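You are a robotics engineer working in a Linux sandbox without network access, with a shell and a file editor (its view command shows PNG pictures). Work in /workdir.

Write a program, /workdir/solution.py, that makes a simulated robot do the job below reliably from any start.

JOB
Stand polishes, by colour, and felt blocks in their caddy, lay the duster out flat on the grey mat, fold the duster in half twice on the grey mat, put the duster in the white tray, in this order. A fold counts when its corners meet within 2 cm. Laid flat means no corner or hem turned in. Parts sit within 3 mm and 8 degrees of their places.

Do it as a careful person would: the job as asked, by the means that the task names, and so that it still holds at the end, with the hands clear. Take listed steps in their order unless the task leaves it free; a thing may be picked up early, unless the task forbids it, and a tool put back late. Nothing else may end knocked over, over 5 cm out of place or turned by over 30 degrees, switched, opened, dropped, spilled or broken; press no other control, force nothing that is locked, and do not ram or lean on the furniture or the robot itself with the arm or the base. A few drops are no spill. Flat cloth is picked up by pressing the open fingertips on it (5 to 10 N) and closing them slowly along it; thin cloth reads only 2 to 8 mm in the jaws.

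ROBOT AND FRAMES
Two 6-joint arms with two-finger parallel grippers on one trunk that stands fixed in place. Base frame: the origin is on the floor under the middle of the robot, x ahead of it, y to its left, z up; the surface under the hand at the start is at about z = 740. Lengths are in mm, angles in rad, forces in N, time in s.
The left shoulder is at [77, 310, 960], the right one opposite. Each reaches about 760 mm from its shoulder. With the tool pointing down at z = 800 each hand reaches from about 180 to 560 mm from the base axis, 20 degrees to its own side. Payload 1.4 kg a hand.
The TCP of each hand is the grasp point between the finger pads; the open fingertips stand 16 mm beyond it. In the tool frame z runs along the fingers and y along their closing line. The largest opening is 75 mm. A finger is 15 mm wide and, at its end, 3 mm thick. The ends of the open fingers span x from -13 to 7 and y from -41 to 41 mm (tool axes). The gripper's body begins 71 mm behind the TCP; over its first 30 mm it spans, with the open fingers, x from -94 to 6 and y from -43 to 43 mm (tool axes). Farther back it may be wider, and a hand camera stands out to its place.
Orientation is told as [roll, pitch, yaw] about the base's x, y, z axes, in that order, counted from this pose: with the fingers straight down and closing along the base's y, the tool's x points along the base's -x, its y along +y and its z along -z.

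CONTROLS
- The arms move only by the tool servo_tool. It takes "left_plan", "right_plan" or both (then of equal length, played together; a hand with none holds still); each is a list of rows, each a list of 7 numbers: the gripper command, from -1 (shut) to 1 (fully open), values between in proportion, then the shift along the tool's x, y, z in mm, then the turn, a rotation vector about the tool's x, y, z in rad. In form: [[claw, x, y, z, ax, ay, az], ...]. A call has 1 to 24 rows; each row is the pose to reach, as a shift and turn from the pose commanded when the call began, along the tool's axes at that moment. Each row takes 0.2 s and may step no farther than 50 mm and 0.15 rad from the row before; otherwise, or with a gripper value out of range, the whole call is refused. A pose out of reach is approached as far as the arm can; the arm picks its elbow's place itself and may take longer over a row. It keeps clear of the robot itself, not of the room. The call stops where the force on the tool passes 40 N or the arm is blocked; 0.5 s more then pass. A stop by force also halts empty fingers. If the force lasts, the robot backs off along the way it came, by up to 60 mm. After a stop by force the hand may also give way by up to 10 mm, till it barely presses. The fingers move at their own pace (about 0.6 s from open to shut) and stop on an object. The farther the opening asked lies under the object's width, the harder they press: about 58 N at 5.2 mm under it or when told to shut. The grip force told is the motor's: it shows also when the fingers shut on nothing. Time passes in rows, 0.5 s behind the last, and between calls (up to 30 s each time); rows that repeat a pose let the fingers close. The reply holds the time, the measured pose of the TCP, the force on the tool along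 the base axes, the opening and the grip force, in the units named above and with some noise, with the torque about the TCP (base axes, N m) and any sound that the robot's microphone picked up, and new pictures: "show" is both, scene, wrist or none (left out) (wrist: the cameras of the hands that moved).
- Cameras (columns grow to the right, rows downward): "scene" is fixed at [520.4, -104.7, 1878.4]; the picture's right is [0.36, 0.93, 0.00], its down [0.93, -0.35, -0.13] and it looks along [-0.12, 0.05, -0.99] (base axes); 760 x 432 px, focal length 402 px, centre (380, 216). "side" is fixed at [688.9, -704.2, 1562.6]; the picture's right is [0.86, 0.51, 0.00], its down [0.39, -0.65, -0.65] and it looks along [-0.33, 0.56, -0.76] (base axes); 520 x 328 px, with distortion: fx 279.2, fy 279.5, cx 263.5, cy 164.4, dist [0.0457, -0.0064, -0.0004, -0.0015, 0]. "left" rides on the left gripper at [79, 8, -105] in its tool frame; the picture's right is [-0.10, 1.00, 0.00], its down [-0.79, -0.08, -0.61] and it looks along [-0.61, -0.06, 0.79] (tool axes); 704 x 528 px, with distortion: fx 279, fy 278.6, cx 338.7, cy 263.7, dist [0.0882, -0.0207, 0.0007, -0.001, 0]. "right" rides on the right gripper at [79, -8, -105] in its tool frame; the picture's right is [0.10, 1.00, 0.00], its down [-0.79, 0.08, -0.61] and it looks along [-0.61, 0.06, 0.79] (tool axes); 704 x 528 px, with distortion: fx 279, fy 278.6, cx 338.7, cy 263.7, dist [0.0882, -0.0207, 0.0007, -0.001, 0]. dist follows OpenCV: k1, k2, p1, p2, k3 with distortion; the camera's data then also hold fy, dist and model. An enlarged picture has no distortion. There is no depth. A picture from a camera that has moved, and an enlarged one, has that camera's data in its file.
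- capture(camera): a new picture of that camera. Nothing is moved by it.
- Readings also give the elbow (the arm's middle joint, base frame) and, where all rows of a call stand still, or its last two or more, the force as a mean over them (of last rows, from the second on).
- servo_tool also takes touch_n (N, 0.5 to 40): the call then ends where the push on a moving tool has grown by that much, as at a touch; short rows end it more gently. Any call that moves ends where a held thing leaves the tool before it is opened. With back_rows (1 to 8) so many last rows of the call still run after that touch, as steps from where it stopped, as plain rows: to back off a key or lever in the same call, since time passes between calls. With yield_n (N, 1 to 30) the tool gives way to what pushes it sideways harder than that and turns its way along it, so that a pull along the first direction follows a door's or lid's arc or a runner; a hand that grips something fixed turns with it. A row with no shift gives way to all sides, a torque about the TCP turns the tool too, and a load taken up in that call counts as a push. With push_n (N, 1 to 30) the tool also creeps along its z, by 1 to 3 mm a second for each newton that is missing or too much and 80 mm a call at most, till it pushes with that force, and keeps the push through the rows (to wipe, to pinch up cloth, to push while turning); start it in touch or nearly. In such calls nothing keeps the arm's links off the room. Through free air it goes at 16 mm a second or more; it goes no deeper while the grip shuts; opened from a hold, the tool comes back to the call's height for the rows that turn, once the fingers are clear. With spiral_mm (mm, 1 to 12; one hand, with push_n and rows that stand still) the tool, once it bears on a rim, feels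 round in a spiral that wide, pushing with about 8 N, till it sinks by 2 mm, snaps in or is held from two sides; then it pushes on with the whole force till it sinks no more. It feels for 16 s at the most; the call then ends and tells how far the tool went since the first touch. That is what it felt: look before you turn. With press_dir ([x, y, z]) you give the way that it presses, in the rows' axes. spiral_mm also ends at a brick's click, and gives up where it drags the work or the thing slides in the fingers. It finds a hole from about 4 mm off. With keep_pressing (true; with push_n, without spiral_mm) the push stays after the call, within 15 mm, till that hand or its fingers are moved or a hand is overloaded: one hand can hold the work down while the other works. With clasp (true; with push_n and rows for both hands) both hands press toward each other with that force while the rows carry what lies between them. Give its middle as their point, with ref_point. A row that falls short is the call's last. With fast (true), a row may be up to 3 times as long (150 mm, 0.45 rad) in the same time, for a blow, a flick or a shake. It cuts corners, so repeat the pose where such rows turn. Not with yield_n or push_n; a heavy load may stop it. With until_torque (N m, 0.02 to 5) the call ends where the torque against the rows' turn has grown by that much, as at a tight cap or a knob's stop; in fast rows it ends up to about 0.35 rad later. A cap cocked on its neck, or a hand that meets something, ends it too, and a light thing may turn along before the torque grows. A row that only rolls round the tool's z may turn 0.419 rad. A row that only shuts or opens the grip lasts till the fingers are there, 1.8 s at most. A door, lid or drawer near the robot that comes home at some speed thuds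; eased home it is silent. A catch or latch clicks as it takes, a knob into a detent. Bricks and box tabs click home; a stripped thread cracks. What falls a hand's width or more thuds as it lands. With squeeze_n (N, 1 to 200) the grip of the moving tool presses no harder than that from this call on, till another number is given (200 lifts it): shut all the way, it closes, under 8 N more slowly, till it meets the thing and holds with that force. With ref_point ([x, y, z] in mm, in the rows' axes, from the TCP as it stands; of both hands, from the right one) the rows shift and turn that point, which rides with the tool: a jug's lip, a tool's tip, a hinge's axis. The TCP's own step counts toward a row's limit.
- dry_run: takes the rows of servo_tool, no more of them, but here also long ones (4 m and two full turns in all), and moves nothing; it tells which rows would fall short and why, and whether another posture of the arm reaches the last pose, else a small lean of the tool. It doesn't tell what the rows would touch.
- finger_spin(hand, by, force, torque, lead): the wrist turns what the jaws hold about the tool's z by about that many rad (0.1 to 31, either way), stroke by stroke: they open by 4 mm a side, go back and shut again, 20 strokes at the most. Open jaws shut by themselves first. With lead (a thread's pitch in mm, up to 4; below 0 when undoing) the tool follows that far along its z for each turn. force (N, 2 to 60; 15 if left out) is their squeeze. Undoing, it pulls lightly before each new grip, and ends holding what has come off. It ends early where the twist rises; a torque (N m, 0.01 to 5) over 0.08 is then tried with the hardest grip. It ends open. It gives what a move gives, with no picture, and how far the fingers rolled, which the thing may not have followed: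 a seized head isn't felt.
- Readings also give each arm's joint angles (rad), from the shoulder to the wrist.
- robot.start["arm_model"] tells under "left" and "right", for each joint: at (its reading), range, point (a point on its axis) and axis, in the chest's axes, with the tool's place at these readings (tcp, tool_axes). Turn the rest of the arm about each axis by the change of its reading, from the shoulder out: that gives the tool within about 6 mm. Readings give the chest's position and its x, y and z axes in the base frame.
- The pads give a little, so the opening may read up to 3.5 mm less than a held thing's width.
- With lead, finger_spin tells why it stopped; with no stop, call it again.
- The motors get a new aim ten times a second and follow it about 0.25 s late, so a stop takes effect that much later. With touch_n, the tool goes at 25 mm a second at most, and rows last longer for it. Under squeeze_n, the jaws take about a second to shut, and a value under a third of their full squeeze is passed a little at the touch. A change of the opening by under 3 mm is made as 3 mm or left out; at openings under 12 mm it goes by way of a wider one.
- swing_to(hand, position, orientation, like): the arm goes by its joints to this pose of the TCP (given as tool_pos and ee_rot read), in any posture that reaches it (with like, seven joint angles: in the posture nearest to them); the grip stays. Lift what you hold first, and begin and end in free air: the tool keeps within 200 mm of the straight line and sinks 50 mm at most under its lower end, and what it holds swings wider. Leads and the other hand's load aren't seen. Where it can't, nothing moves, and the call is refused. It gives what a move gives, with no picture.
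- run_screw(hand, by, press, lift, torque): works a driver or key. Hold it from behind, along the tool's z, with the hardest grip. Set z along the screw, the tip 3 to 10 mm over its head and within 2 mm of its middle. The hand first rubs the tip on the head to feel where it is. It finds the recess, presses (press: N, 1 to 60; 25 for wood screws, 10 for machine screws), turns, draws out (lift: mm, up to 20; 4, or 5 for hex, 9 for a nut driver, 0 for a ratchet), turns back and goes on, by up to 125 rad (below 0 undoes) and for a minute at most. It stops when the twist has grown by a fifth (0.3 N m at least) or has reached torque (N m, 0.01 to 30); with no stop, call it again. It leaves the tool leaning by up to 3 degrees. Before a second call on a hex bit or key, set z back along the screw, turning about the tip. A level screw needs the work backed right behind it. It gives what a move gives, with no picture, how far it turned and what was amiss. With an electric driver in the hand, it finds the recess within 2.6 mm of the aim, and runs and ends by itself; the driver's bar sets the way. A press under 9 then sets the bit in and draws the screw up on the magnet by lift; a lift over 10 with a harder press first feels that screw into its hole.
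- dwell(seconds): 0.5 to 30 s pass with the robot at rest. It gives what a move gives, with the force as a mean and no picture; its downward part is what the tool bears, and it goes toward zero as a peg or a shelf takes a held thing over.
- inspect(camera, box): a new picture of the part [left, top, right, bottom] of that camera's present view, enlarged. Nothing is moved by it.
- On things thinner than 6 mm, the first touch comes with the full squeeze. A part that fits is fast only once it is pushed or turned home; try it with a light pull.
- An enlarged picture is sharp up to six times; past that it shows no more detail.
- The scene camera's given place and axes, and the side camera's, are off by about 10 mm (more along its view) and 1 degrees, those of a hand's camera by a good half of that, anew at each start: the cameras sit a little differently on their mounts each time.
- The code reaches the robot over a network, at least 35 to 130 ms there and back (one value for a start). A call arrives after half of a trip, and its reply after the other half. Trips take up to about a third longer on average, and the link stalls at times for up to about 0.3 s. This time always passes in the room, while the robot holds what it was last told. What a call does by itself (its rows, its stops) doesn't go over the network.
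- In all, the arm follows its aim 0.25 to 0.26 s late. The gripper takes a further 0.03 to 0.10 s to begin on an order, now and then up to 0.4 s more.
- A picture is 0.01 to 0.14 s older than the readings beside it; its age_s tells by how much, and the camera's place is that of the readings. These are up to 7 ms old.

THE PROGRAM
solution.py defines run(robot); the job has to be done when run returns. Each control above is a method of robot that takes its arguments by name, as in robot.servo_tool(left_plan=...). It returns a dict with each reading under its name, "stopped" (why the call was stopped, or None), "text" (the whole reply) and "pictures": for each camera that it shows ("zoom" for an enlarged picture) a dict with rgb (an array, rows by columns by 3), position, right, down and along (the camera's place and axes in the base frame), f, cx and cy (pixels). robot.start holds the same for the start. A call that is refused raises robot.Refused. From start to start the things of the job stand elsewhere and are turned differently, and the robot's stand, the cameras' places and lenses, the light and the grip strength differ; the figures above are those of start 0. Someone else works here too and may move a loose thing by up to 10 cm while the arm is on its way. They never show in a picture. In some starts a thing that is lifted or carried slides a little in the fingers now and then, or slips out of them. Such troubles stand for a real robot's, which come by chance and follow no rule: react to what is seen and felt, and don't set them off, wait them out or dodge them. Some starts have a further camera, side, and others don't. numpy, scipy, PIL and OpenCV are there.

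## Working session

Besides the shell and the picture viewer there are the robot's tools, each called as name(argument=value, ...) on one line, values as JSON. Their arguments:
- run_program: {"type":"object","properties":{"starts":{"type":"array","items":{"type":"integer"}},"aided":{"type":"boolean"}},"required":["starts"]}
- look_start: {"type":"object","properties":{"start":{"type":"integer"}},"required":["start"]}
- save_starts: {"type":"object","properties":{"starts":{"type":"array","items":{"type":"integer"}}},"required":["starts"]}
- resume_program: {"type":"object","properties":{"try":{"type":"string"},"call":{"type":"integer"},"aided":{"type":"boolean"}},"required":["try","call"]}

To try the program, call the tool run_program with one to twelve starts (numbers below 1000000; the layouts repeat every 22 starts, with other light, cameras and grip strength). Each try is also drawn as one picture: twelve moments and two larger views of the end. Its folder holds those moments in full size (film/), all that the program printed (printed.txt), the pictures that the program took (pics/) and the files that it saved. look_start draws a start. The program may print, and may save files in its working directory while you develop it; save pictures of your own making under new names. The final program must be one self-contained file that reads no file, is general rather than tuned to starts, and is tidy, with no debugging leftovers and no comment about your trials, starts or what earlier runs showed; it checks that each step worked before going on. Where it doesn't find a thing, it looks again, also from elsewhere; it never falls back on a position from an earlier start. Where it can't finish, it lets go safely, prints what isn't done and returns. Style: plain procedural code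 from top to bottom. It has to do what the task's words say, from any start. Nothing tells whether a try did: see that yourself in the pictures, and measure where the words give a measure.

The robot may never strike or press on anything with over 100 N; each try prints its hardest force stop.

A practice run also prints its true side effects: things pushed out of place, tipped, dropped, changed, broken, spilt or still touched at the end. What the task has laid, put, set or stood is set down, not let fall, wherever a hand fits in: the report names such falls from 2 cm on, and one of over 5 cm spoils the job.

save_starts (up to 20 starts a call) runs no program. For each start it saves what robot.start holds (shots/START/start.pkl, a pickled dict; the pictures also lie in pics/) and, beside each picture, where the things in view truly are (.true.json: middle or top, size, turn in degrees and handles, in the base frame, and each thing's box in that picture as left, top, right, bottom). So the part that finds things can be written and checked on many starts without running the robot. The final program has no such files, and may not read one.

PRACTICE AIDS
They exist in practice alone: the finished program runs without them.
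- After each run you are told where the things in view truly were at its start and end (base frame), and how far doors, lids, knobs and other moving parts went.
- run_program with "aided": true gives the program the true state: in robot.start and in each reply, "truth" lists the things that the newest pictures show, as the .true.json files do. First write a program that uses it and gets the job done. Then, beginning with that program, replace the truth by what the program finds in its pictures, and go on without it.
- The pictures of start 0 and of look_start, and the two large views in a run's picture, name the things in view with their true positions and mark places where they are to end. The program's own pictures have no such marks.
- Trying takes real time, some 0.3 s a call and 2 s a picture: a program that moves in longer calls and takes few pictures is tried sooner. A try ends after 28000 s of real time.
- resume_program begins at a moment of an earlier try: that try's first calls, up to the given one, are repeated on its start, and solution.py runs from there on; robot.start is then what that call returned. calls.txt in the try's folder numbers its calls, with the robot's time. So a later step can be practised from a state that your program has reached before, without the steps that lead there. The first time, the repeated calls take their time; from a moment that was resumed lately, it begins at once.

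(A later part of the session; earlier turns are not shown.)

```bash
cd /workdir/dev; wc -l src/*.py *.py; cat src/00_head.py src/10_geometry.py src/20_arm.py src/30_motion.py
```

```text
    41 src/00_head.py
    81 src/10_geometry.py
   129 src/20_arm.py
   120 src/30_motion.py
    67 src/33_clearance.py
    22 src/35_touch.py
   146 src/40_camera.py
   153 src/50_calibration.py
   178 src/58_parts_models.py
   170 src/60_parts_survey.py
   153 src/62_parts_planning.py
   192 src/64_parts_handling.py
    71 src/70_duster_vision.py
   133 src/75_duster_handling.py
    68 src/80_folding.py
    17 an.py
     3 build.py
    38 calfit.py
  1722 core.py
    51 devutil.py
   150 e2.py
    91 e3.py
   178 e4.py
   347 exp.py
    12 fr.py
    51 kin.py
    13 lay.py
    76 matfit.py
    11 mont.py
    51 p1.py
     3 push.py
    13 pv.py
     4 snaps.py
     8 t1.py
     8 t10_.py
     6 t11_.py
    33 t2_.py
    23 t3_.py
    11 t4_.py
    13 t5_.py
    24 t6_.py
     4 t7_.py
     7 t8_.py
     5 t9_.py
    22 t_.py
  4719 total
"""Stand the polishes and felt blocks in their caddy, lay the duster out on the
mat, fold it twice and put it in the tray.

All places are kept in a frame tied to the grey mat. The scene camera and both
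arms are first calibrated against the mat's edges and grid; every later step is
aimed from fresh pictures and checked in pictures afterwards.
"""
import itertools
import re

import cv2
import numpy as np
from scipy.ndimage import gaussian_filter, map_coordinates
from scipy.optimize import least_squares
from scipy.signal import fftconvolve
from scipy.spatial.transform import Rotation

HANDS = ("left", "right")
SIDE = {"left": 1, "right": -1}
BENCH_Z = 740.0
MAT_Z = 742.0
MAT_HALF = 190.0
GRID_PITCH = 40.0
FULL_OPENING = 75.0
TIP_REACH = 16.0
UP = np.array([0.0, 0.0, 1.0])
SMALL_STEP = np.array([12.0, 12.0, 12.0, 0.05, 0.05, 0.05])

STATE = {}
ARMS = {}


class Unfinished(Exception):
    """A step of the job could not be done."""


# Outlines of the hand in its tool frame, with a margin; a finger's y counts from its pad.
FINGER_HULL = [(x, y, z) for z, xs, ys in ((19, (-8, 8), (-3, 6)), (-72, (-42, 12), (-3, 32))) for x in xs for y in ys]
PALM_HULL = list(itertools.product((-60, 10), (-62, 62), (-66, -100)))


# ---------------------------------------------------------------- geometry

def unit(v):
    return np.asarray(v, float) / np.linalg.norm(v)


def rot(vector):
    return cv2.Rodrigues(np.asarray(vector, float))[0]


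def rot_vector(matrix):
    return Rotation.from_matrix(matrix).as_rotvec()


def pose(matrix=np.eye(3), place=(0, 0, 0)):
    out = np.eye(4)
    out[:3, :3], out[:3, 3] = matrix, place
    return out


def inverse(frame):
    return pose(frame[:3, :3].T, -frame[:3, :3].T @ frame[:3, 3])


def apply(frame, points):
    return np.asarray(points, float) @ frame[:3, :3].T + frame[:3, 3]


def shifted(frame, shift):
    return pose(frame[:3, :3], frame[:3, 3] + shift)


def nudged(frame, step):
    """The frame shifted by step[:3] and turned about its origin by step[3:]."""
    return pose(rot(step[3:]) @ frame[:3, :3], frame[:3, 3] + step[:3])


def gap(start, end):
    """The step that nudges one frame into another."""
    return np.r_[end[:3, 3] - start[:3, 3], rot_vector(end[:3, :3] @ start[:3, :3].T)]


def blend(start, end, share):
    return nudged(start, gap(start, end) * share)


def wrapped(angle, period=2 * np.pi):
    return (angle + period / 2) % period - period / 2


def heading(v):
    return np.arctan2(v[1], v[0])


def direction(angle):
    return np.array([np.cos(angle), np.sin(angle)])


def at(xy, z):
    return np.array([xy[0], xy[1], z], float)


def flat_pose(xy, z, yaw):
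    return pose(rot(UP * yaw), at(xy, z))


def tool_pose(place, yaw=0.0, tilt=0.0, roll=0.0):
    """Fingers down, closing across the heading yaw, their tips swung ahead by tilt."""
    turn = rot(UP * yaw) @ rot([0, -tilt, 0]) @ rot([roll, 0, 0])
    return pose(turn @ np.diag([-1.0, 1.0, -1.0]), place)


def yaw_of(tool):
    return heading(tool[:3, 1]) - np.pi / 2


def squared_up(matrix):
    u, _, v = np.linalg.svd(matrix)
    return u @ v


# ---------------------------------------------------------------- arm model

JOINTS = [0, 1, 3, 4, 5, 6]
# Where the last two joints cross, in the tool frame.
WRIST = np.array([-44.0, 0.0, -166.0])
# Expected size of each error of an arm: joint zeros, sag under the arm's own
# weight, place and lean of its foot, and place and turn of the tool on it.
ERROR_SCALE = np.r_[[0.04] * 6, 0.001, 0.004, 0.006, [20.0] * 3, [0.012] * 3, [3.0] * 3, [0.012] * 3]


def set_up_arm(hand):
    start = STATE["reply"]
    model = start["arm_model"][hand]
    chest = pose(squared_up(np.array(start["chest axes"]).T), start["chest position"])
    arm = ARMS[hand] = {
        "zero": np.array(model["at"])[JOINTS],
        "range": np.array(model["range"])[JOINTS],
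        "points": apply(chest, np.array(model["point"])[JOINTS]),
        "axes": np.array([chest[:3, :3] @ unit(model["axis"][j]) for j in JOINTS]),
        "tool": chest @ pose(squared_up(np.array(model["tool_axes"]).T), model["tcp"]),
        "errors": np.zeros(len(ERROR_SCALE)),
        "sightings": [],
        "opening": FULL_OPENING,
    }
    arm["command"] = read_pose(hand)
    arm["told_mount"] = inverse(arm["command"]) @ camera_pose(start["pictures"][hand])
    arm["mount"] = arm["told_mount"]


def chain(hand, q):
    """Tool pose, joint points and joint axes of the ideal arm."""
    arm = ARMS[hand]
    turn, shift = np.eye(3), np.zeros(3)
    points, axes = np.empty((6, 3)), np.empty((6, 3))
    for j, angle in enumerate(q - arm["zero"]):
        points[j], axes[j] = turn @ arm["points"][j] + shift, turn @ arm["axes"][j]
        turn = turn @ rot(arm["axes"][j] * angle)
        shift = points[j] - turn @ arm["points"][j]
    return pose(turn, shift) @ arm["tool"], points, axes


def weight_torques(hand, q):
    """Rough torques (N m) of the arm's own weight on its three pitch joints."""
    tool, points, axes = chain(hand, q)
    middles = np.array([points[1:3].mean(0), points[2:4].mean(0), apply(tool, [-45, 0, -135])])
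    moments = [np.cross(middles[j - 1:] - points[j], -UP * 0.00981) @ axes[j] for j in (1, 2, 3)]
    return np.array([m @ np.array([1.4, 1.0, 1.5])[j:] for j, m in enumerate(moments)])


def true_pose(hand, q, errors=None, torques=None):
    """Where the tool really is when the joints read q."""
    e = ARMS[hand]["errors"] if errors is None else errors
    torques = weight_torques(hand, q) if torques is None else torques
    tool = chain(hand, q + e[:6] + np.r_[0, e[6:9] * torques, 0, 0])[0]
    foot = pose(place=ARMS[hand]["points"][0])
    return nudged(foot, e[9:15]) @ inverse(foot) @ tool @ pose(rot(e[18:21]), e[15:18])


def ideal_joints(hand, goal, q):
    """Joint angles of the ideal arm for a pose, and whether they reach it."""
    low, high = ARMS[hand]["range"].T
    last = np.inf
    for _ in range(30):
        tool, points, axes = chain(hand, q)
        miss = gap(tool, goal) * [1, 1, 1, 200, 200, 200]
        size = np.linalg.norm(miss)
        if size < 0.05 or abs(last - size) < 0.002 * size:
            break
        last = size
        jacobian = np.vstack([np.cross(axes, tool[:3, 3] - points).T, 200 * axes.T])
        step = np.linalg.solve(jacobian.T @ jacobian + 16 * np.eye(6), jacobian.T @ miss)
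        q = np.clip(q + step * min(1, 0.5 / np.abs(step).max()), low, high)
    return q, size < 0.3


def first_guess(hand, goal):
    arm = ARMS[hand]
    bearing = heading(apply(goal, WRIST) - arm["points"][0])
    home = heading(arm["points"][3] - arm["points"][0])
    swivel = arm["zero"][0] + (bearing - home) * arm["axes"][0, 2]
    twist = np.clip(wrapped(yaw_of(goal) - bearing) * arm["axes"][5, 2], -1.9, 1.9)
    return np.array([swivel, 0.7, 1.6, 0.7, np.pi / 2, twist])


def joints_for(hand, goal, q=None):
    """Joint readings that truly put the tool at goal, and whether it is in reach."""
    q, reached = ideal_joints(hand, goal, first_guess(hand, goal) if q is None else q)
    for _ in range(3):
        aim = chain(hand, q)[0] @ inverse(true_pose(hand, q)) @ goal
        q, reached = ideal_joints(hand, aim, q)
    return q, reached


def joint_margin(hand, q):
    """Distance (rad) to the nearest joint stop or to the stretched elbow."""
    low, high = ARMS[hand]["range"].T
    return min((q - low).min(), (high - q).min(), q[2] - 0.42)


def in_reach(hand, tool, margin=0.04):
    wrist = apply(tool, WRIST) - ARMS[hand]["points"][0]
    radial = at(unit(wrist[:2]), 0)
    last_link = unit(radial * (tool[:3, 2] @ radial) + UP * tool[2, 2])
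    if np.linalg.norm(wrist - 74 * last_link - 20 * radial - 41 * UP) > 540:
        return False
    q, reached = joints_for(hand, tool)
    return reached and joint_margin(hand, q) > margin


def read_joints(hand):
    reply = STATE["reply"]
    q = np.array(reply[hand + "_joint angles"])[JOINTS]
    tool = chain(hand, q)[0]
    place = 0.3 * tool[:3, 3] + 0.7 * np.array(reply[hand + "_tool_pos"])
    return ideal_joints(hand, pose(tool[:3, :3], place), q)[0]


def read_pose(hand):
    return chain(hand, read_joints(hand))[0]


def where(hand):
    return true_pose(hand, read_joints(hand))


def width(hand):
    return STATE["reply"][hand + "_gripper_width"]


# ---------------------------------------------------------------- motion

def play(aims, openings=None, **options):
    """Send rows of reading-frame poses, 24 to a call; tell why they stopped, if so.

    A stop only because a held thing shifted or left is passed over: what the
    fingers hold is judged from their opening and from pictures.
    """
    count, first = len(next(iter(aims.values()))), 0
    while first < count:
        if not within_a_row(aims, first):
            follow({hand: [frames[first]] for hand, frames in aims.items()}, 20)
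            if not within_a_row(aims, first):
                return "the arm does not get there"
        plans, last = {}, min(first + 24, count) - 1
        for hand, frames in aims.items():
            arm = ARMS[hand]
            jaws = openings[hand] if openings else [arm["opening"]] * count
            steps = [inverse(arm["command"]) @ frame for frame in frames[first:last + 1]]
            plans[hand + "_plan"] = [
                [float(np.clip(2 * jaw / FULL_OPENING - 1, -1, 1)), *step[:3, 3].round(3).tolist(),
                 *rot_vector(step[:3, :3]).round(5).tolist()] for jaw, step in zip(jaws[first:], steps)]
        reply = STATE["reply"] = STATE["robot"].servo_tool(**plans, **options)
        stop = reply["stopped"]
        row = re.search(r"row (\d+)", stop or "")
        last = min(last, first + int(row.group(1)) - 1) if row else last
        for hand, frames in aims.items():
            fell_short = re.search(hand + r" hand out of reach.*row %d\b" % (last - first + 1), reply["text"])
            astray = np.linalg.norm(gap(read_pose(hand), frames[last]) * [1, 1, 1, 120, 120, 120]) > 60
            ARMS[hand]["command"] = read_pose(hand) if stop or fell_short or astray else frames[last]
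            if openings:
                ARMS[hand]["opening"] = openings[hand][last]
        if stop and "left the tool" not in stop:
            return stop
        first = last + 1
    return None


def within_a_row(aims, row):
    return all(rows_between(ARMS[hand]["command"], frames[row], 47) <= 1 for hand, frames in aims.items())


def rows_between(start, end, speed):
    step = gap(start, end)
    return max(np.linalg.norm(step[:3]) / speed, np.linalg.norm(step[3:]) / (0.045 + speed * 0.002))


def follow(paths, speed=30.0, **options):
    """Run through reading-frame poses at about speed mm a row, easing in and out."""
    paths = {hand: [ARMS[hand]["command"], *frames] for hand, frames in paths.items()}
    legs = np.max([[rows_between(a, b, speed) for a, b in zip(frames, frames[1:])]
                   for frames in paths.values()], axis=0) + 1e-6
    marks = np.r_[0, np.cumsum(legs)]
    rows = int(np.ceil(marks[-1] + 1.4))
    pace = np.minimum(1, np.minimum(np.arange(rows) + 1, rows - np.arange(rows)) / 2.5)
    places = np.interp(np.cumsum(pace) / pace.sum() * marks[-1], marks, np.arange(len(marks)))
    spots = [(min(int(p), len(legs) - 1), p - min(int(p), len(legs) - 1)) for p in places]
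    return play({hand: [blend(frames[i], frames[i + 1], share) for i, share in spots]
                 for hand, frames in paths.items()}, **options)


def reading_for(hand, goal):
    """The pose to command so that the tool truly comes to goal."""
    q = joints_for(hand, goal)[0]
    return chain(hand, q)[0] @ inverse(true_pose(hand, q)) @ goal


def move(paths, speed=30.0, **options):
    """Move one hand or both in straight lines through true poses."""
    return follow({hand: [reading_for(hand, goal) for goal in goals]
                   for hand, goals in paths.items()}, speed, **options)


def travel(goals, speed=40.0):
    """Move through free air by the joints, never lower than the lower end."""
    paths = {}
    for hand, goal in goals.items():
        start, end = read_joints(hand), joints_for(hand, goal)[0]
        frames = [chain(hand, start + (end - start) * share)[0] for share in np.linspace(0, 1, 9)]
        floor = min(frames[0][2, 3], frames[-1][2, 3])
        paths[hand] = [shifted(frame, UP * max(0, floor - frame[2, 3])) for frame in frames[1:]]
    return follow(paths, speed)


def settle(aims, within=0.8, tries=5):
    """Work against the joints' friction until the readings meet the aims."""
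    for _ in range(tries):
        misses = {hand: gap(read_pose(hand), aim) for hand, aim in aims.items()}
        misses = {hand: miss for hand, miss in misses.items()
                  if np.linalg.norm(miss * [1, 1, 0.6, 60, 60, 60]) > within}
        if not misses or play({hand: [nudged(ARMS[hand]["command"], np.clip(miss, -SMALL_STEP, SMALL_STEP))]
                               for hand, miss in misses.items()}):
            return


def set_jaws(openings, rows=1, **options):
    """Bring the fingers to these openings over so many rows, the tools at rest."""
    ramps = {hand: [*np.linspace(ARMS[hand]["opening"], opening, rows + 1)[1:], opening]
             for hand, opening in openings.items()}
    return play({hand: [ARMS[hand]["command"]] * (rows + 1) for hand in openings}, ramps, **options)


def park(*hands):
    """Fold arms back beside the robot's plate, out of the scene camera's way."""
    rises = {hand: where(hand) for hand in hands if where(hand)[2, 3] < 925}
    if rises:
        travel({hand: raised(hand, tool, 935) for hand, tool in rises.items()})
    travel({hand: true_pose(hand, np.array([-SIDE[hand] * 1.2, -0.3, 2.0, 1.3, np.pi / 2, 0])) for hand in hands})


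def raised(hand, tool, height):
    """The pose straight above, drawn toward the shoulder as far as reach demands."""
    inward = at(unit(ARMS[hand]["points"][0, :2] - tool[:2, 3]), 0)
    for back in range(0, 200, 15):
        goal = shifted(tool, UP * (height - tool[2, 3]) + inward * back)
        if in_reach(hand, goal, 0.02):
            break
    return goal
```

```bash
cd /workdir/dev; cat src/33_clearance.py src/35_touch.py src/40_camera.py src/70_duster_vision.py
```

```text
# ---------------------------------------------------------------- clearance

def block(place, yaw, half, top, radius=0.0, bottom=BENCH_Z):
    """An upright obstacle: a rectangle, grown by a radius."""
    return np.array([place[0], place[1], yaw, half[0], half[1], radius, bottom, top], float)


def hand_spheres(hand, opening):
    """The hand as balls (x, y, z, radius) in its tool frame."""
    finger = [(x, r - 0.5, z, r) for z, r, xs in ((13, 3, (-6, 0, 5)), (3, 4.5, (-13, -5, 3)), (-8, 6, (-21, -10, 1)),
                                                 (-22, 9, (-34, -18, -2)), (-42, 13, (-58, -32, -5)),
                                                 (-58, 15, (-83, -45, -6))) for x in xs]
    balls = [(x, side * (opening / 2 + y), z, r) for x, y, z, r in finger for side in (1, -1)]
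    balls += [(x, y, -80, 17) for x in (-80, -45, -10) for y in (-30, 0, 30)]
    balls += [(-45, 0, -115, 34), (-45, 0, -175, 42), (5, 0, -122, 14), (40, 0, -122, 14),
              (86, 8 * SIDE[hand], -118, 24)]
    return np.array(balls, float)


def room(balls, tool, obstacles):
    """The least gap between balls that ride on a tool and some obstacles."""
    centres = apply(tool, balls[:, :3])
    x, y, yaw, half_x, half_y, radius, bottom, top = np.array(obstacles).T[:, :, None]
    local = (centres[:, 0] - x + 1j * (centres[:, 1] - y)) * np.exp(-1j * yaw)
    aside = box_distance(np.abs(local.real) - half_x, np.abs(local.imag) - half_y) - radius
    above = np.maximum(bottom - centres[:, 2], centres[:, 2] - top)
    return (box_distance(aside, above) - balls[:, 3]).min()


def box_distance(a, b):
    """Signed distance from a box, given how far a point lies beyond two of its faces."""
    return np.hypot(np.maximum(a, 0), np.maximum(b, 0)) + np.minimum(np.maximum(a, b), 0)


def bench_block():
    return block((0, 0), 0, (2000, 2000), BENCH_Z, bottom=0)


def fixtures():
    """The robot's own trunk and shoulders, and the walls beyond the bench's left and far edges."""
    middle = STATE["mat"][:2, 3]
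    return [block((0, 0), 0, (175, 420), 895), block((0, 0), 0, (125, 370), 1050),
            block(middle + [0, 750], 0, (900, 100), 2000), block(middle + [460, 0], 0, (100, 900), 2000)]


def workable(hand, tools, opening):
    """Whether a hand reaches all these poses and stays clear of what stands about."""
    obstacles = fixtures() + STATE.get("standing", [])
    return all(room(hand_spheres(hand, opening), tool, obstacles) > 10 and in_reach(hand, tool) for tool in tools)


def arm_spheres(hand, tool, opening):
    """A hand and its forearm as balls (x, y, z, radius) in the room."""
    balls, points = hand_spheres(hand, opening), chain(hand, joints_for(hand, tool)[0])[1]
    forearm = [[*points[3] + (points[2] - points[3]) * share, 48] for share in np.linspace(0, 1, 8)]
    return np.vstack([np.c_[apply(tool, balls[:, :3]), balls[:, 3]], forearm])


def gap_between_arms(tools, opening):
    a, b = (arm_spheres(hand, tools[hand], opening) for hand in HANDS)
    return (np.linalg.norm(a[:, None, :3] - b[None, :, :3], axis=2) - a[:, None, 3] - b[None, :, 3]).min()


def bearing_to(hand, place):
    return heading(np.asarray(place)[:2] - ARMS[hand]["points"][0, :2])


JOINT_STIFFNESS = np.array([75.0, 75.0, 80.0, 10.0, 10.0, 10.0])


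def tip_point(tilt):
    """The lowest point of the fingertips, in the tool frame."""
    return np.array([7 * np.clip(tilt / 0.1, -1, 1), 0, TIP_REACH])


def tip_pose(place, yaw, tilt):
    """The tool pose that puts the lowest point of the fingertips at a place."""
    tool = tool_pose([0, 0, 0], yaw, tilt)
    return shifted(tool, place - apply(tool, tip_point(tilt)))


def pressing(hand, goal, force):
    """The pose to command so that the soft arm, resting at goal, presses down with a force."""
    q = joints_for(hand, goal)[0]
    tool, points, axes = chain(hand, q)
    torques = np.cross(axes, apply(tool, [0, 0, TIP_REACH]) - points) @ (-UP * force / 1000)
    return chain(hand, q + torques / JOINT_STIFFNESS)[0]


# ---------------------------------------------------------------- pictures

def camera_pose(picture):
    axes = np.array([picture["right"], picture["down"], picture["along"]]).T
    return pose(squared_up(axes), picture["position"])


def project(view, points, camera=None):
    """Pixels of points in a view."""
    camera = view["pose"] if camera is None else camera
    local = (np.asarray(points, float) - camera[:3, 3]) @ camera[:3, :3]
    depth = np.maximum(local[..., 2], 1e-3)
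    x, y = local[..., 0] / depth, local[..., 1] / depth
    if view.get("dist") is not None:
        k1, k2, p1, p2, k3 = view["dist"]
        r = np.minimum(x * x + y * y, 3.0)
        gain = 1 + r * (k1 + r * (k2 + r * k3))
        x, y = (x * gain + 2 * p1 * x * y + p2 * (r + 2 * x * x),
                y * gain + p1 * (r + 2 * y * y) + 2 * p2 * x * y)
    pixels = np.stack([view["cx"] + view["f"] * x, view["cy"] + view.get("fy", view["f"]) * y], -1)
    return np.clip(pixels, -1e4, 1e4)


def inside(view, pixels, margin=3):
    rows, columns = view["rgb"].shape[:2]
    return ((pixels >= margin) & (pixels < [columns - 1 - margin, rows - 1 - margin])).all(-1)


def sample(image, pixels):
    return map_coordinates(image, [pixels[..., 1], pixels[..., 0]], order=1, mode="nearest")


def log_colours(view, blur=0.7):
    return np.log(gaussian_filter(view["rgb"].astype(np.float32), (blur, blur, 0)) + 4)


def greenness(logs):
    return logs[..., 1] - 0.3 * logs[..., 0] - 0.7 * logs[..., 2]


def plan_grid(low, high, z, step):
    """Points of a level rectangle; rows run along x, columns along y."""
    x, y = np.meshgrid(np.arange(low[0], high[0], step), np.arange(low[1], high[1], step), indexing="ij")
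    return np.stack([x, y, np.full_like(x, z, dtype=float)], -1)


def from_above(view, image, points):
    """A view's image redrawn on a grid of points, and where the view holds them."""
    pixels = project(view, points).astype(np.float32)
    plan = cv2.remap(image, pixels[..., 0], pixels[..., 1], cv2.INTER_LINEAR, borderMode=cv2.BORDER_REPLICATE)
    return plan, inside(view, pixels, 1)


def scene_view(low=None, high=None, top=MAT_Z):
    """A picture from the scene camera, enlarged to a rectangle of the bench if one is given."""
    if low is None:
        picture = STATE["robot"].capture(camera="scene")["pictures"]["scene"]
    else:
        whole = STATE["scene"]
        pixels = project(whole, list(itertools.product((low[0], high[0]), (low[1], high[1]), (BENCH_Z, top))))
        size = np.array(whole["rgb"].shape[1::-1])
        first = np.clip(np.floor(pixels.min(0)), 0, size - 24)
        last = np.clip(np.ceil(pixels.max(0)), first + 24, size)
        picture = STATE["robot"].inspect(camera="scene", box=[int(v) for v in (*first, *last)])["pictures"]["zoom"]
    return dict(picture, pose=STATE["scene"]["pose"])


def hand_view(hand):
    """A picture from a hand's camera, with the camera's calibrated pose."""
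    picture = STATE["robot"].capture(camera=hand)["pictures"][hand]
    q = read_joints(hand)
    return dict(picture, pose=true_pose(hand, q) @ ARMS[hand]["mount"], joints=q, hand=hand)


def clear_of_gripper(view, pixels):
    """Which pixels of a view lie in the picture and off the hand's own outline."""
    free = inside(view, pixels, 5)
    if "hand" in view:
        half = width(view["hand"]) / 2
        mask = np.zeros(view["rgb"].shape[:2], np.uint8)
        fingers = [[(x, s * (half + y), z) for x, y, z in FINGER_HULL] for s in (1, -1)]
        for hull in [*fingers, PALM_HULL]:
            outline = project(view, hull, ARMS[view["hand"]]["mount"])
            cv2.fillConvexPoly(mask, cv2.convexHull(np.round(outline).astype(np.int32)), 1)
        mask[int(project(view, PALM_HULL, ARMS[view["hand"]]["mount"])[:, 1].max()):] = 1
        free[free] = mask[pixels[free][:, 1].astype(int), pixels[free][:, 0].astype(int)] == 0
    return free


def find_edges(view, image, points, along, toward, reach, ridge=False):
    """Seek, across each piece of a projected line, the strongest rise (or ridge).

    A rise counts in the direction toward. Returns the points that could be
    sought, the pixels found, the normals in the picture and the strengths.
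    """
    pixels = project(view, points)
    keep = clear_of_gripper(view, pixels)
    points, pixels = points[keep], pixels[keep]
    tangent = project(view, points + along[keep]) - pixels
    tangent /= np.linalg.norm(tangent, axis=1, keepdims=True) + 1e-9
    normal = np.c_[-tangent[:, 1], tangent[:, 0]]
    normal *= np.sign((normal * (project(view, points + toward[keep]) - pixels)).sum(1))[:, None]
    offsets = np.arange(-reach - 2.5, reach + 2.6, 0.5)
    line = pixels[:, None] + offsets[None, :, None] * normal[:, None]
    profile = np.mean([sample(image, line + k * tangent[:, None]) for k in (-2.5, -1.2, 0, 1.2, 2.5)], axis=0)
    if ridge:
        before, after = profile[:, :-10], profile[:, 10:]
        response = profile[:, 5:-5] - 0.5 * np.maximum(before, after) - 0.25 * (before + after)
    else:
        response = profile[:, 8:-2] - profile[:, 2:-8]
    best = response[:, 1:-1].argmax(1) + 1
    a, b, c = (response[np.arange(len(best)), best + k] for k in (-1, 0, 1))
    offset = offsets[5:-5][best] + 0.25 * np.clip((a - c) / np.minimum(a - 2 * b + c, -1e-9), -1, 1)
    return points, pixels + offset[:, None] * normal, normal, b


def robust_fit(residuals, start, prior, scale):
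    """Gauss-Newton fit of a step vector; prior is its expected size about zero."""
    step = np.array(start, float)
    for _ in range(4):
        miss = residuals(step)
        nudges = np.diag(prior * 1e-3)
        jacobian = np.stack([(residuals(step + n) - miss) / n.sum() for n in nudges], 1)
        weights = 1 / (scale * (1 + (miss / scale) ** 2)) ** 2
        hessian = jacobian.T @ (jacobian * weights[:, None]) + np.diag(prior ** -2.0)
        step -= np.linalg.solve(hessian, jacobian.T @ (weights * miss) + step / prior ** 2)
    return step, residuals(step), hessian


def fit_camera(view, seek, stages, prior):
    """Refit a view's pose to lines of known place; gives the misses and the fit's firmness."""
    start, step = view["pose"], np.zeros(6)
    for reach, scale in stages:
        points, found, normals = seek(reach)
        step, miss, hessian = robust_fit(
            lambda s: ((project(view, points, nudged(start, s)) - found) * normals).sum(1), step, prior, scale)
        view["pose"] = nudged(start, step)
    return miss, hessian


def strong(findings):
    """Join results of find_edges, each with its least strength."""
    kept = [[part[found[3] > least] for part in found[:3]] for found, least in findings]
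    return [np.concatenate(parts) for parts in zip(*kept)]


# ---------------------------------------------------------------- seeing the duster

CLOTH_Z = 743.0


def yellowness(logs):
    """High on the duster; low on bench, mat, tray and robot."""
    return np.minimum(logs[..., 1] - logs[..., 2], 4 * (logs[..., 0] - logs[..., 1]) + 1.2)


def cloth_outline(view, low, high, step=1.0, z=CLOTH_Z):
    """The outline of the largest yellow patch in a rectangle, or None."""
    points = plan_grid(low, high, z, step)
    plan, seen = from_above(view, yellowness(log_colours(view)), points)
    clear = plan[seen & (plan > 0.7)]
    if len(clear) * step ** 2 < 4000:
        return None
    mask = (seen & (plan > max(0.55, 0.5 * np.median(clear)))).astype(np.uint8)
    mask = cv2.morphologyEx(mask, cv2.MORPH_OPEN, np.ones((3, 3), np.uint8))
    contour = max(cv2.findContours(mask, cv2.RETR_EXTERNAL, cv2.CHAIN_APPROX_NONE)[0], key=cv2.contourArea)[:, 0]
    outline = points[contour[:, 1], contour[:, 0], :2]
    return outline if area_of(outline) > 0 else outline[::-1]


def area_of(outline):
    x, y = np.asarray(outline).T
    return (x @ np.roll(y, -1) - y @ np.roll(x, -1)) / 2


def corner_indices(outline):
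    """Where along an outline the corners of the largest quadrilateral inside it lie."""
    hull = np.sort(cv2.convexHull(outline.astype(np.float32), returnPoints=False).ravel())
    points = outline[hull]
    best = (0, None)
    for i, j in itertools.combinations(range(len(hull)), 2):
        chord, offsets = points[j] - points[i], points - points[i]
        heights = chord[0] * offsets[:, 1] - chord[1] * offsets[:, 0]
        if np.ptp(heights) > best[0]:
            best = (np.ptp(heights), [i, j, heights.argmin(), heights.argmax()])
    return np.sort(hull[best[1]])


def describe_cloth(outline):
    """Corners and sides of an outline, counter-clockwise from the near right corner."""
    marks = corner_indices(outline)
    marks = np.roll(marks, -outline[marks].sum(1).argmin())
    sides = [np.roll(outline, -a, axis=0)[:(b - a) % len(outline) + 1] for a, b in zip(marks, np.roll(marks, -1))]
    return {"outline": outline, "corners": outline[marks], "sides": sides, "area": area_of(outline),
            "middle": outline[marks].mean(0)}


def see_duster():
    """Find the duster on the bench with the scene camera and describe it from close up."""
    middle = STATE["mat"][:2, 3]
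    outline = cloth_outline(scene_view(), middle + [-270, -760], middle + [380, 400], 3.0)
    if outline is None:
        return None
    low, high = outline.min(0) - 20, outline.max(0) + 20
    view = scene_view(low, high)
    outline = cloth_outline(view, low, high)
    return None if outline is None else dict(describe_cloth(outline), view=view)


def edge_at(side, distance):
    """The point of a side at a distance from its start (its end, if below zero), and the inward normal there."""
    along = (side - side[0]) @ unit(side[-1] - side[0])
    distance %= along[-1]
    point = side[np.argsort(np.abs(along - distance))[:9]].mean(0)
    return point, unit(side[-1] - side[0])[::-1] * [-1, 1]
```

```bash
cd /workdir/dev; cat src/75_duster_handling.py src/80_folding.py
```

```text
# ---------------------------------------------------------------- handling cloth

TILTS = np.arange(0.4, 0.73, 0.04)
PINCH_FORCE = 7.0
STROKE_FORCE = 5.0


def leaned(tool, about, toward, angle):
    """The tool swung about a place, so that its fingers point more toward a level direction."""
    pivot = pose(place=about)
    return nudged(pivot, np.r_[0, 0, 0, np.cross(-UP, at(toward, 0)) * angle]) @ inverse(pivot) @ tool


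def press_down(tools, force):
    """Set fingertips down on cloth from just above, and press."""
    move({hand: [shifted(tool, UP * 12)] for hand, tool in tools.items()}, 20)
    settle({hand: reading_for(hand, shifted(tool, UP * 12)) for hand, tool in tools.items()}, 1.5, 2)
    follow({hand: [reading_for(hand, tool), pressing(hand, tool, force)] for hand, tool in tools.items()}, 8)


def hover(tools, opening):
    """Bring hands over their places, the fingers set."""
    set_jaws({hand: opening for hand in tools})
    travel({hand: raised(hand, tool, 900) for hand, tool in tools.items()})
    travel({hand: raised(hand, tool, 830) for hand, tool in tools.items()})


def pinch(tools, opening, force=PINCH_FORCE, lift=15):
    """Pinch a ridge up between the fingers and lift it a little."""
    hover(tools, opening)
    press_down(tools, force)
    set_jaws({hand: 0 for hand in tools}, int(opening / 4.5))
    move({hand: [shifted(tool, UP * lift)] for hand, tool in tools.items()}, 10)


def let_go(*hands):
    """Open the fingers where they are and draw them up out of the cloth."""
    tools = {hand: where(hand) for hand in hands}
    set_jaws({hand: 30 for hand in hands}, 4)
    move({hand: [shifted(tool, UP * 35), raised(hand, tool, tool[2, 3] + 90)] for hand, tool in tools.items()}, 15)


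def stroke_path(hand, start, end):
    """Tool poses that draw the shut fingertips from one place to another."""
    ahead = bearing_to(hand, (start + end) / 2)
    for swing in (0, 0.3, -0.3, 0.6, -0.6, 0.9, 1.2):
        for tilt in TILTS:
            path = [tip_pose(at(start + (end - start) * share, CLOTH_Z), ahead - SIDE[hand] * swing, tilt)
                    for share in (0, 0.5, 1)]
            if workable(hand, path, 0):
                return path
    return None


def stroke(paths):
    """Slide cloth along under the pressed fingertips."""
    hover({hand: path[0] for hand, path in paths.items()}, 0)
    press_down({hand: path[0] for hand, path in paths.items()}, STROKE_FORCE)
    follow({hand: [pressing(hand, tool, STROKE_FORCE) for tool in path[1:]] for hand, path in paths.items()}, 10)
    move({hand: [path[-1], shifted(path[-1], UP * 30)] for hand, path in paths.items()}, 8)


# ---------------------------------------------------------------- laying the duster out

DUSTER_SIZE = 300.0
SQUARE = np.array([[-1, -1], [1, -1], [1, 1], [-1, 1]]) * DUSTER_SIZE / 2


def on_mat(points, margin):
    return np.abs(apply(inverse(STATE["mat"]), np.c_[points, np.zeros(len(points))])[:, :2]).max() < MAT_HALF - margin


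def side_dent(side):
    """How far a side of the outline strays from the straight line between its corners."""
    along = unit(side[-1] - side[0])
    return np.abs((side - side[0]) @ [-along[1], along[0]]).max()


def lies_flat(cloth):
    corners = cloth["corners"]
    lengths = np.linalg.norm(corners - np.roll(corners, 1, axis=0), axis=1)
    diagonals = np.linalg.norm(corners[:2] - corners[2:], axis=1)
    return (lengths.min() > DUSTER_SIZE - 9 and diagonals.min() > DUSTER_SIZE * 2 ** 0.5 - 13
            and cloth["area"] > 0.955 * DUSTER_SIZE ** 2 and max(map(side_dent, cloth["sides"])) < 14)


def turn_of(corners):
    """The turn of the square that best fits four corners."""
    offsets = (corners - corners.mean(0)) @ [1, 1j]
    return np.angle(offsets @ (SQUARE @ [1, -1j]))


def drag_onto_mat(cloth):
    """Pinch the middle of the edge that faces the mat and draw the duster across."""
    middle = STATE["mat"][:2, 3]
    way = 1 if middle[1] > cloth["middle"][1] else -1
    side = cloth["sides"][1 + way]
    edge, inward = edge_at(side, np.linalg.norm(side[-1] - side[0]) / 2)
    start = edge + 22 * inward
    end = np.array([np.clip(start[0], middle[0] - 60, middle[0]), middle[1] + way * (DUSTER_SIZE / 2 - 22)])
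    for share, swing, hand, tilt in itertools.product((1, 0.75, 0.5, 0.3), (0, 0.25, 0.5), HANDS, TILTS):
        yaws = [-SIDE[hand] * (np.pi / 2 - swing) + wrapped(turn, np.pi) for turn in (heading(inward) + np.pi / 2, 0)]
        path = [tip_pose(at(start + (end - start) * share * part, CLOTH_Z), yaws[0] + (yaws[1] - yaws[0]) * part, tilt)
                for part in np.linspace(0, 1, 5)]
        if workable(hand, path, 30):
            break
    else:
        raise Unfinished("the duster lies out of reach")
    pinch({hand: path[0]}, 32)
    if width(hand) > 1.2:
        move({hand: [shifted(tool, UP * rise) for tool, rise in zip(path, (17, 17, 17, 15, 6))]}, 20)
    let_go(hand)
    park(hand)


def pull_corners(cloth):
    """Stroke a left and a right corner out to where they belong when the duster lies flat on the mat."""
    corners, middle = cloth["corners"], STATE["mat"][:2, 3] - [10, 0]
    turn = np.clip(turn_of(corners), -0.05, 0.05)
    goals = middle + np.clip(corners.mean(0) - middle, -8, 8) + 1.01 * SQUARE @ rot(UP * turn)[:2, :2].T
    outward = ((goals - corners) * SQUARE).sum(1)
    paths = {}
    for hand, choices in (("right", (0, 1)), ("left", (3, 2))):
        for k in sorted(choices, key=lambda k: -outward[k]):
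            inset = 24 * unit(unit(corners[k - 1] - corners[k]) + unit(corners[k - 3] - corners[k]))
            path = stroke_path(hand, corners[k] + inset, goals[k] - 24 * unit(SQUARE[k]))
            if path and hand not in paths:
                paths[hand] = path
    if paths:
        stroke(paths)
        park(*paths)


# ---------------------------------------------------------------- folding

# How a hanging cloth is laid down: distance still to go, and height of the fingertips.
DESCENT = [(230, 905), (215, 885), (175, 870), (115, 840), (60, 795), (25, 765), (0, 752)]


def leaning_path(hand, spots, yaw, tilt, toward, lean):
    """Poses through some spots, each leaned as near to the wish as reach and room allow; or None."""
    path = []
    for spot in spots:
        leans = sorted(np.arange(-0.6, 0.76, 0.1), key=lambda angle: abs(angle - lean))
        tools = (leaned(tip_pose(spot, yaw, tilt), spot, toward, angle) for angle in leans)
        path.append(next((tool for tool in tools if workable(hand, [tool], 30)), None))
        if path[-1] is None:
            return None
    return path


def fold_path(hand, start, end, yaw, tilt, trailing):
    """Poses that lift a pinched ridge till the cloth hangs, then lay it down trailing; or None."""
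    for stretch in (1.0, 0.9, 0.8):
        down = [at(end + trailing * stretch * left, z) for left, z in DESCENT]
        rise = leaning_path(hand, [at(start, 800), at(start, 860), (at(start, 905) + down[0]) / 2],
                            yaw, tilt, trailing, 0.1)
        descent = leaning_path(hand, down, yaw, tilt, trailing, 0.4)
        if rise and descent:
            return rise + descent
    return None


def fold_once(cloth):
    """Pinch both ends of the middle line, let the halves hang together and lay them down."""
    corners, middle = cloth["corners"], STATE["mat"][:2, 3]
    ends = {"right": corners[:2].mean(0), "left": corners[2:].mean(0)}
    across = unit(ends["left"] - ends["right"])
    trailing = np.array([across[1], -across[0]])
    grips, paths = {}, {}
    for hand, side in (("right", cloth["sides"][0]), ("left", cloth["sides"][2])):
        inward = -SIDE[hand] * across
        start = side[np.abs((side - ends[hand]) @ trailing).argmin()] + 21 * inward
        end = start + middle - [125, 0] - cloth["middle"]
        for tilt in TILTS[1:]:
            grips[hand] = tip_pose(at(start, CLOTH_Z), heading(inward), tilt)
            if workable(hand, [grips[hand]], 36):
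                break
        paths[hand] = fold_path(hand, start, end, heading(inward), tilt, trailing)
    pinch(grips, 36)
    move(paths, 15)
    let_go(*HANDS)
    park(*HANDS)


def fold_again(cloth, inset=75, opening=60, least_tilt=1):
    corners, middle = cloth["corners"], STATE["mat"][:2, 3]
    hem, crease = corners[1:3].mean(0), corners[[0, 3]].mean(0)
    ahead = unit(corners[2] + corners[3] - corners[0] - corners[1])[::-1] * [1, -1]
    trailing = np.array([-ahead[1], ahead[0]])
    start = cloth["middle"] + ahead * ((hem - cloth["middle"]) @ ahead - inset)
    end = start - trailing * 150
    for tilt, hand in itertools.product(TILTS[least_tilt:], sorted(HANDS, key=lambda hand: -SIDE[hand] * (middle[1] - 45))):
        grip = tip_pose(at(start, CLOTH_Z + 1), heading(ahead), tilt)
        path = workable(hand, [grip], opening) and fold_path(hand, start, end, heading(ahead), tilt, trailing)
        if path:
            break
    pinch({hand: grip}, opening)
    return hand, path
```

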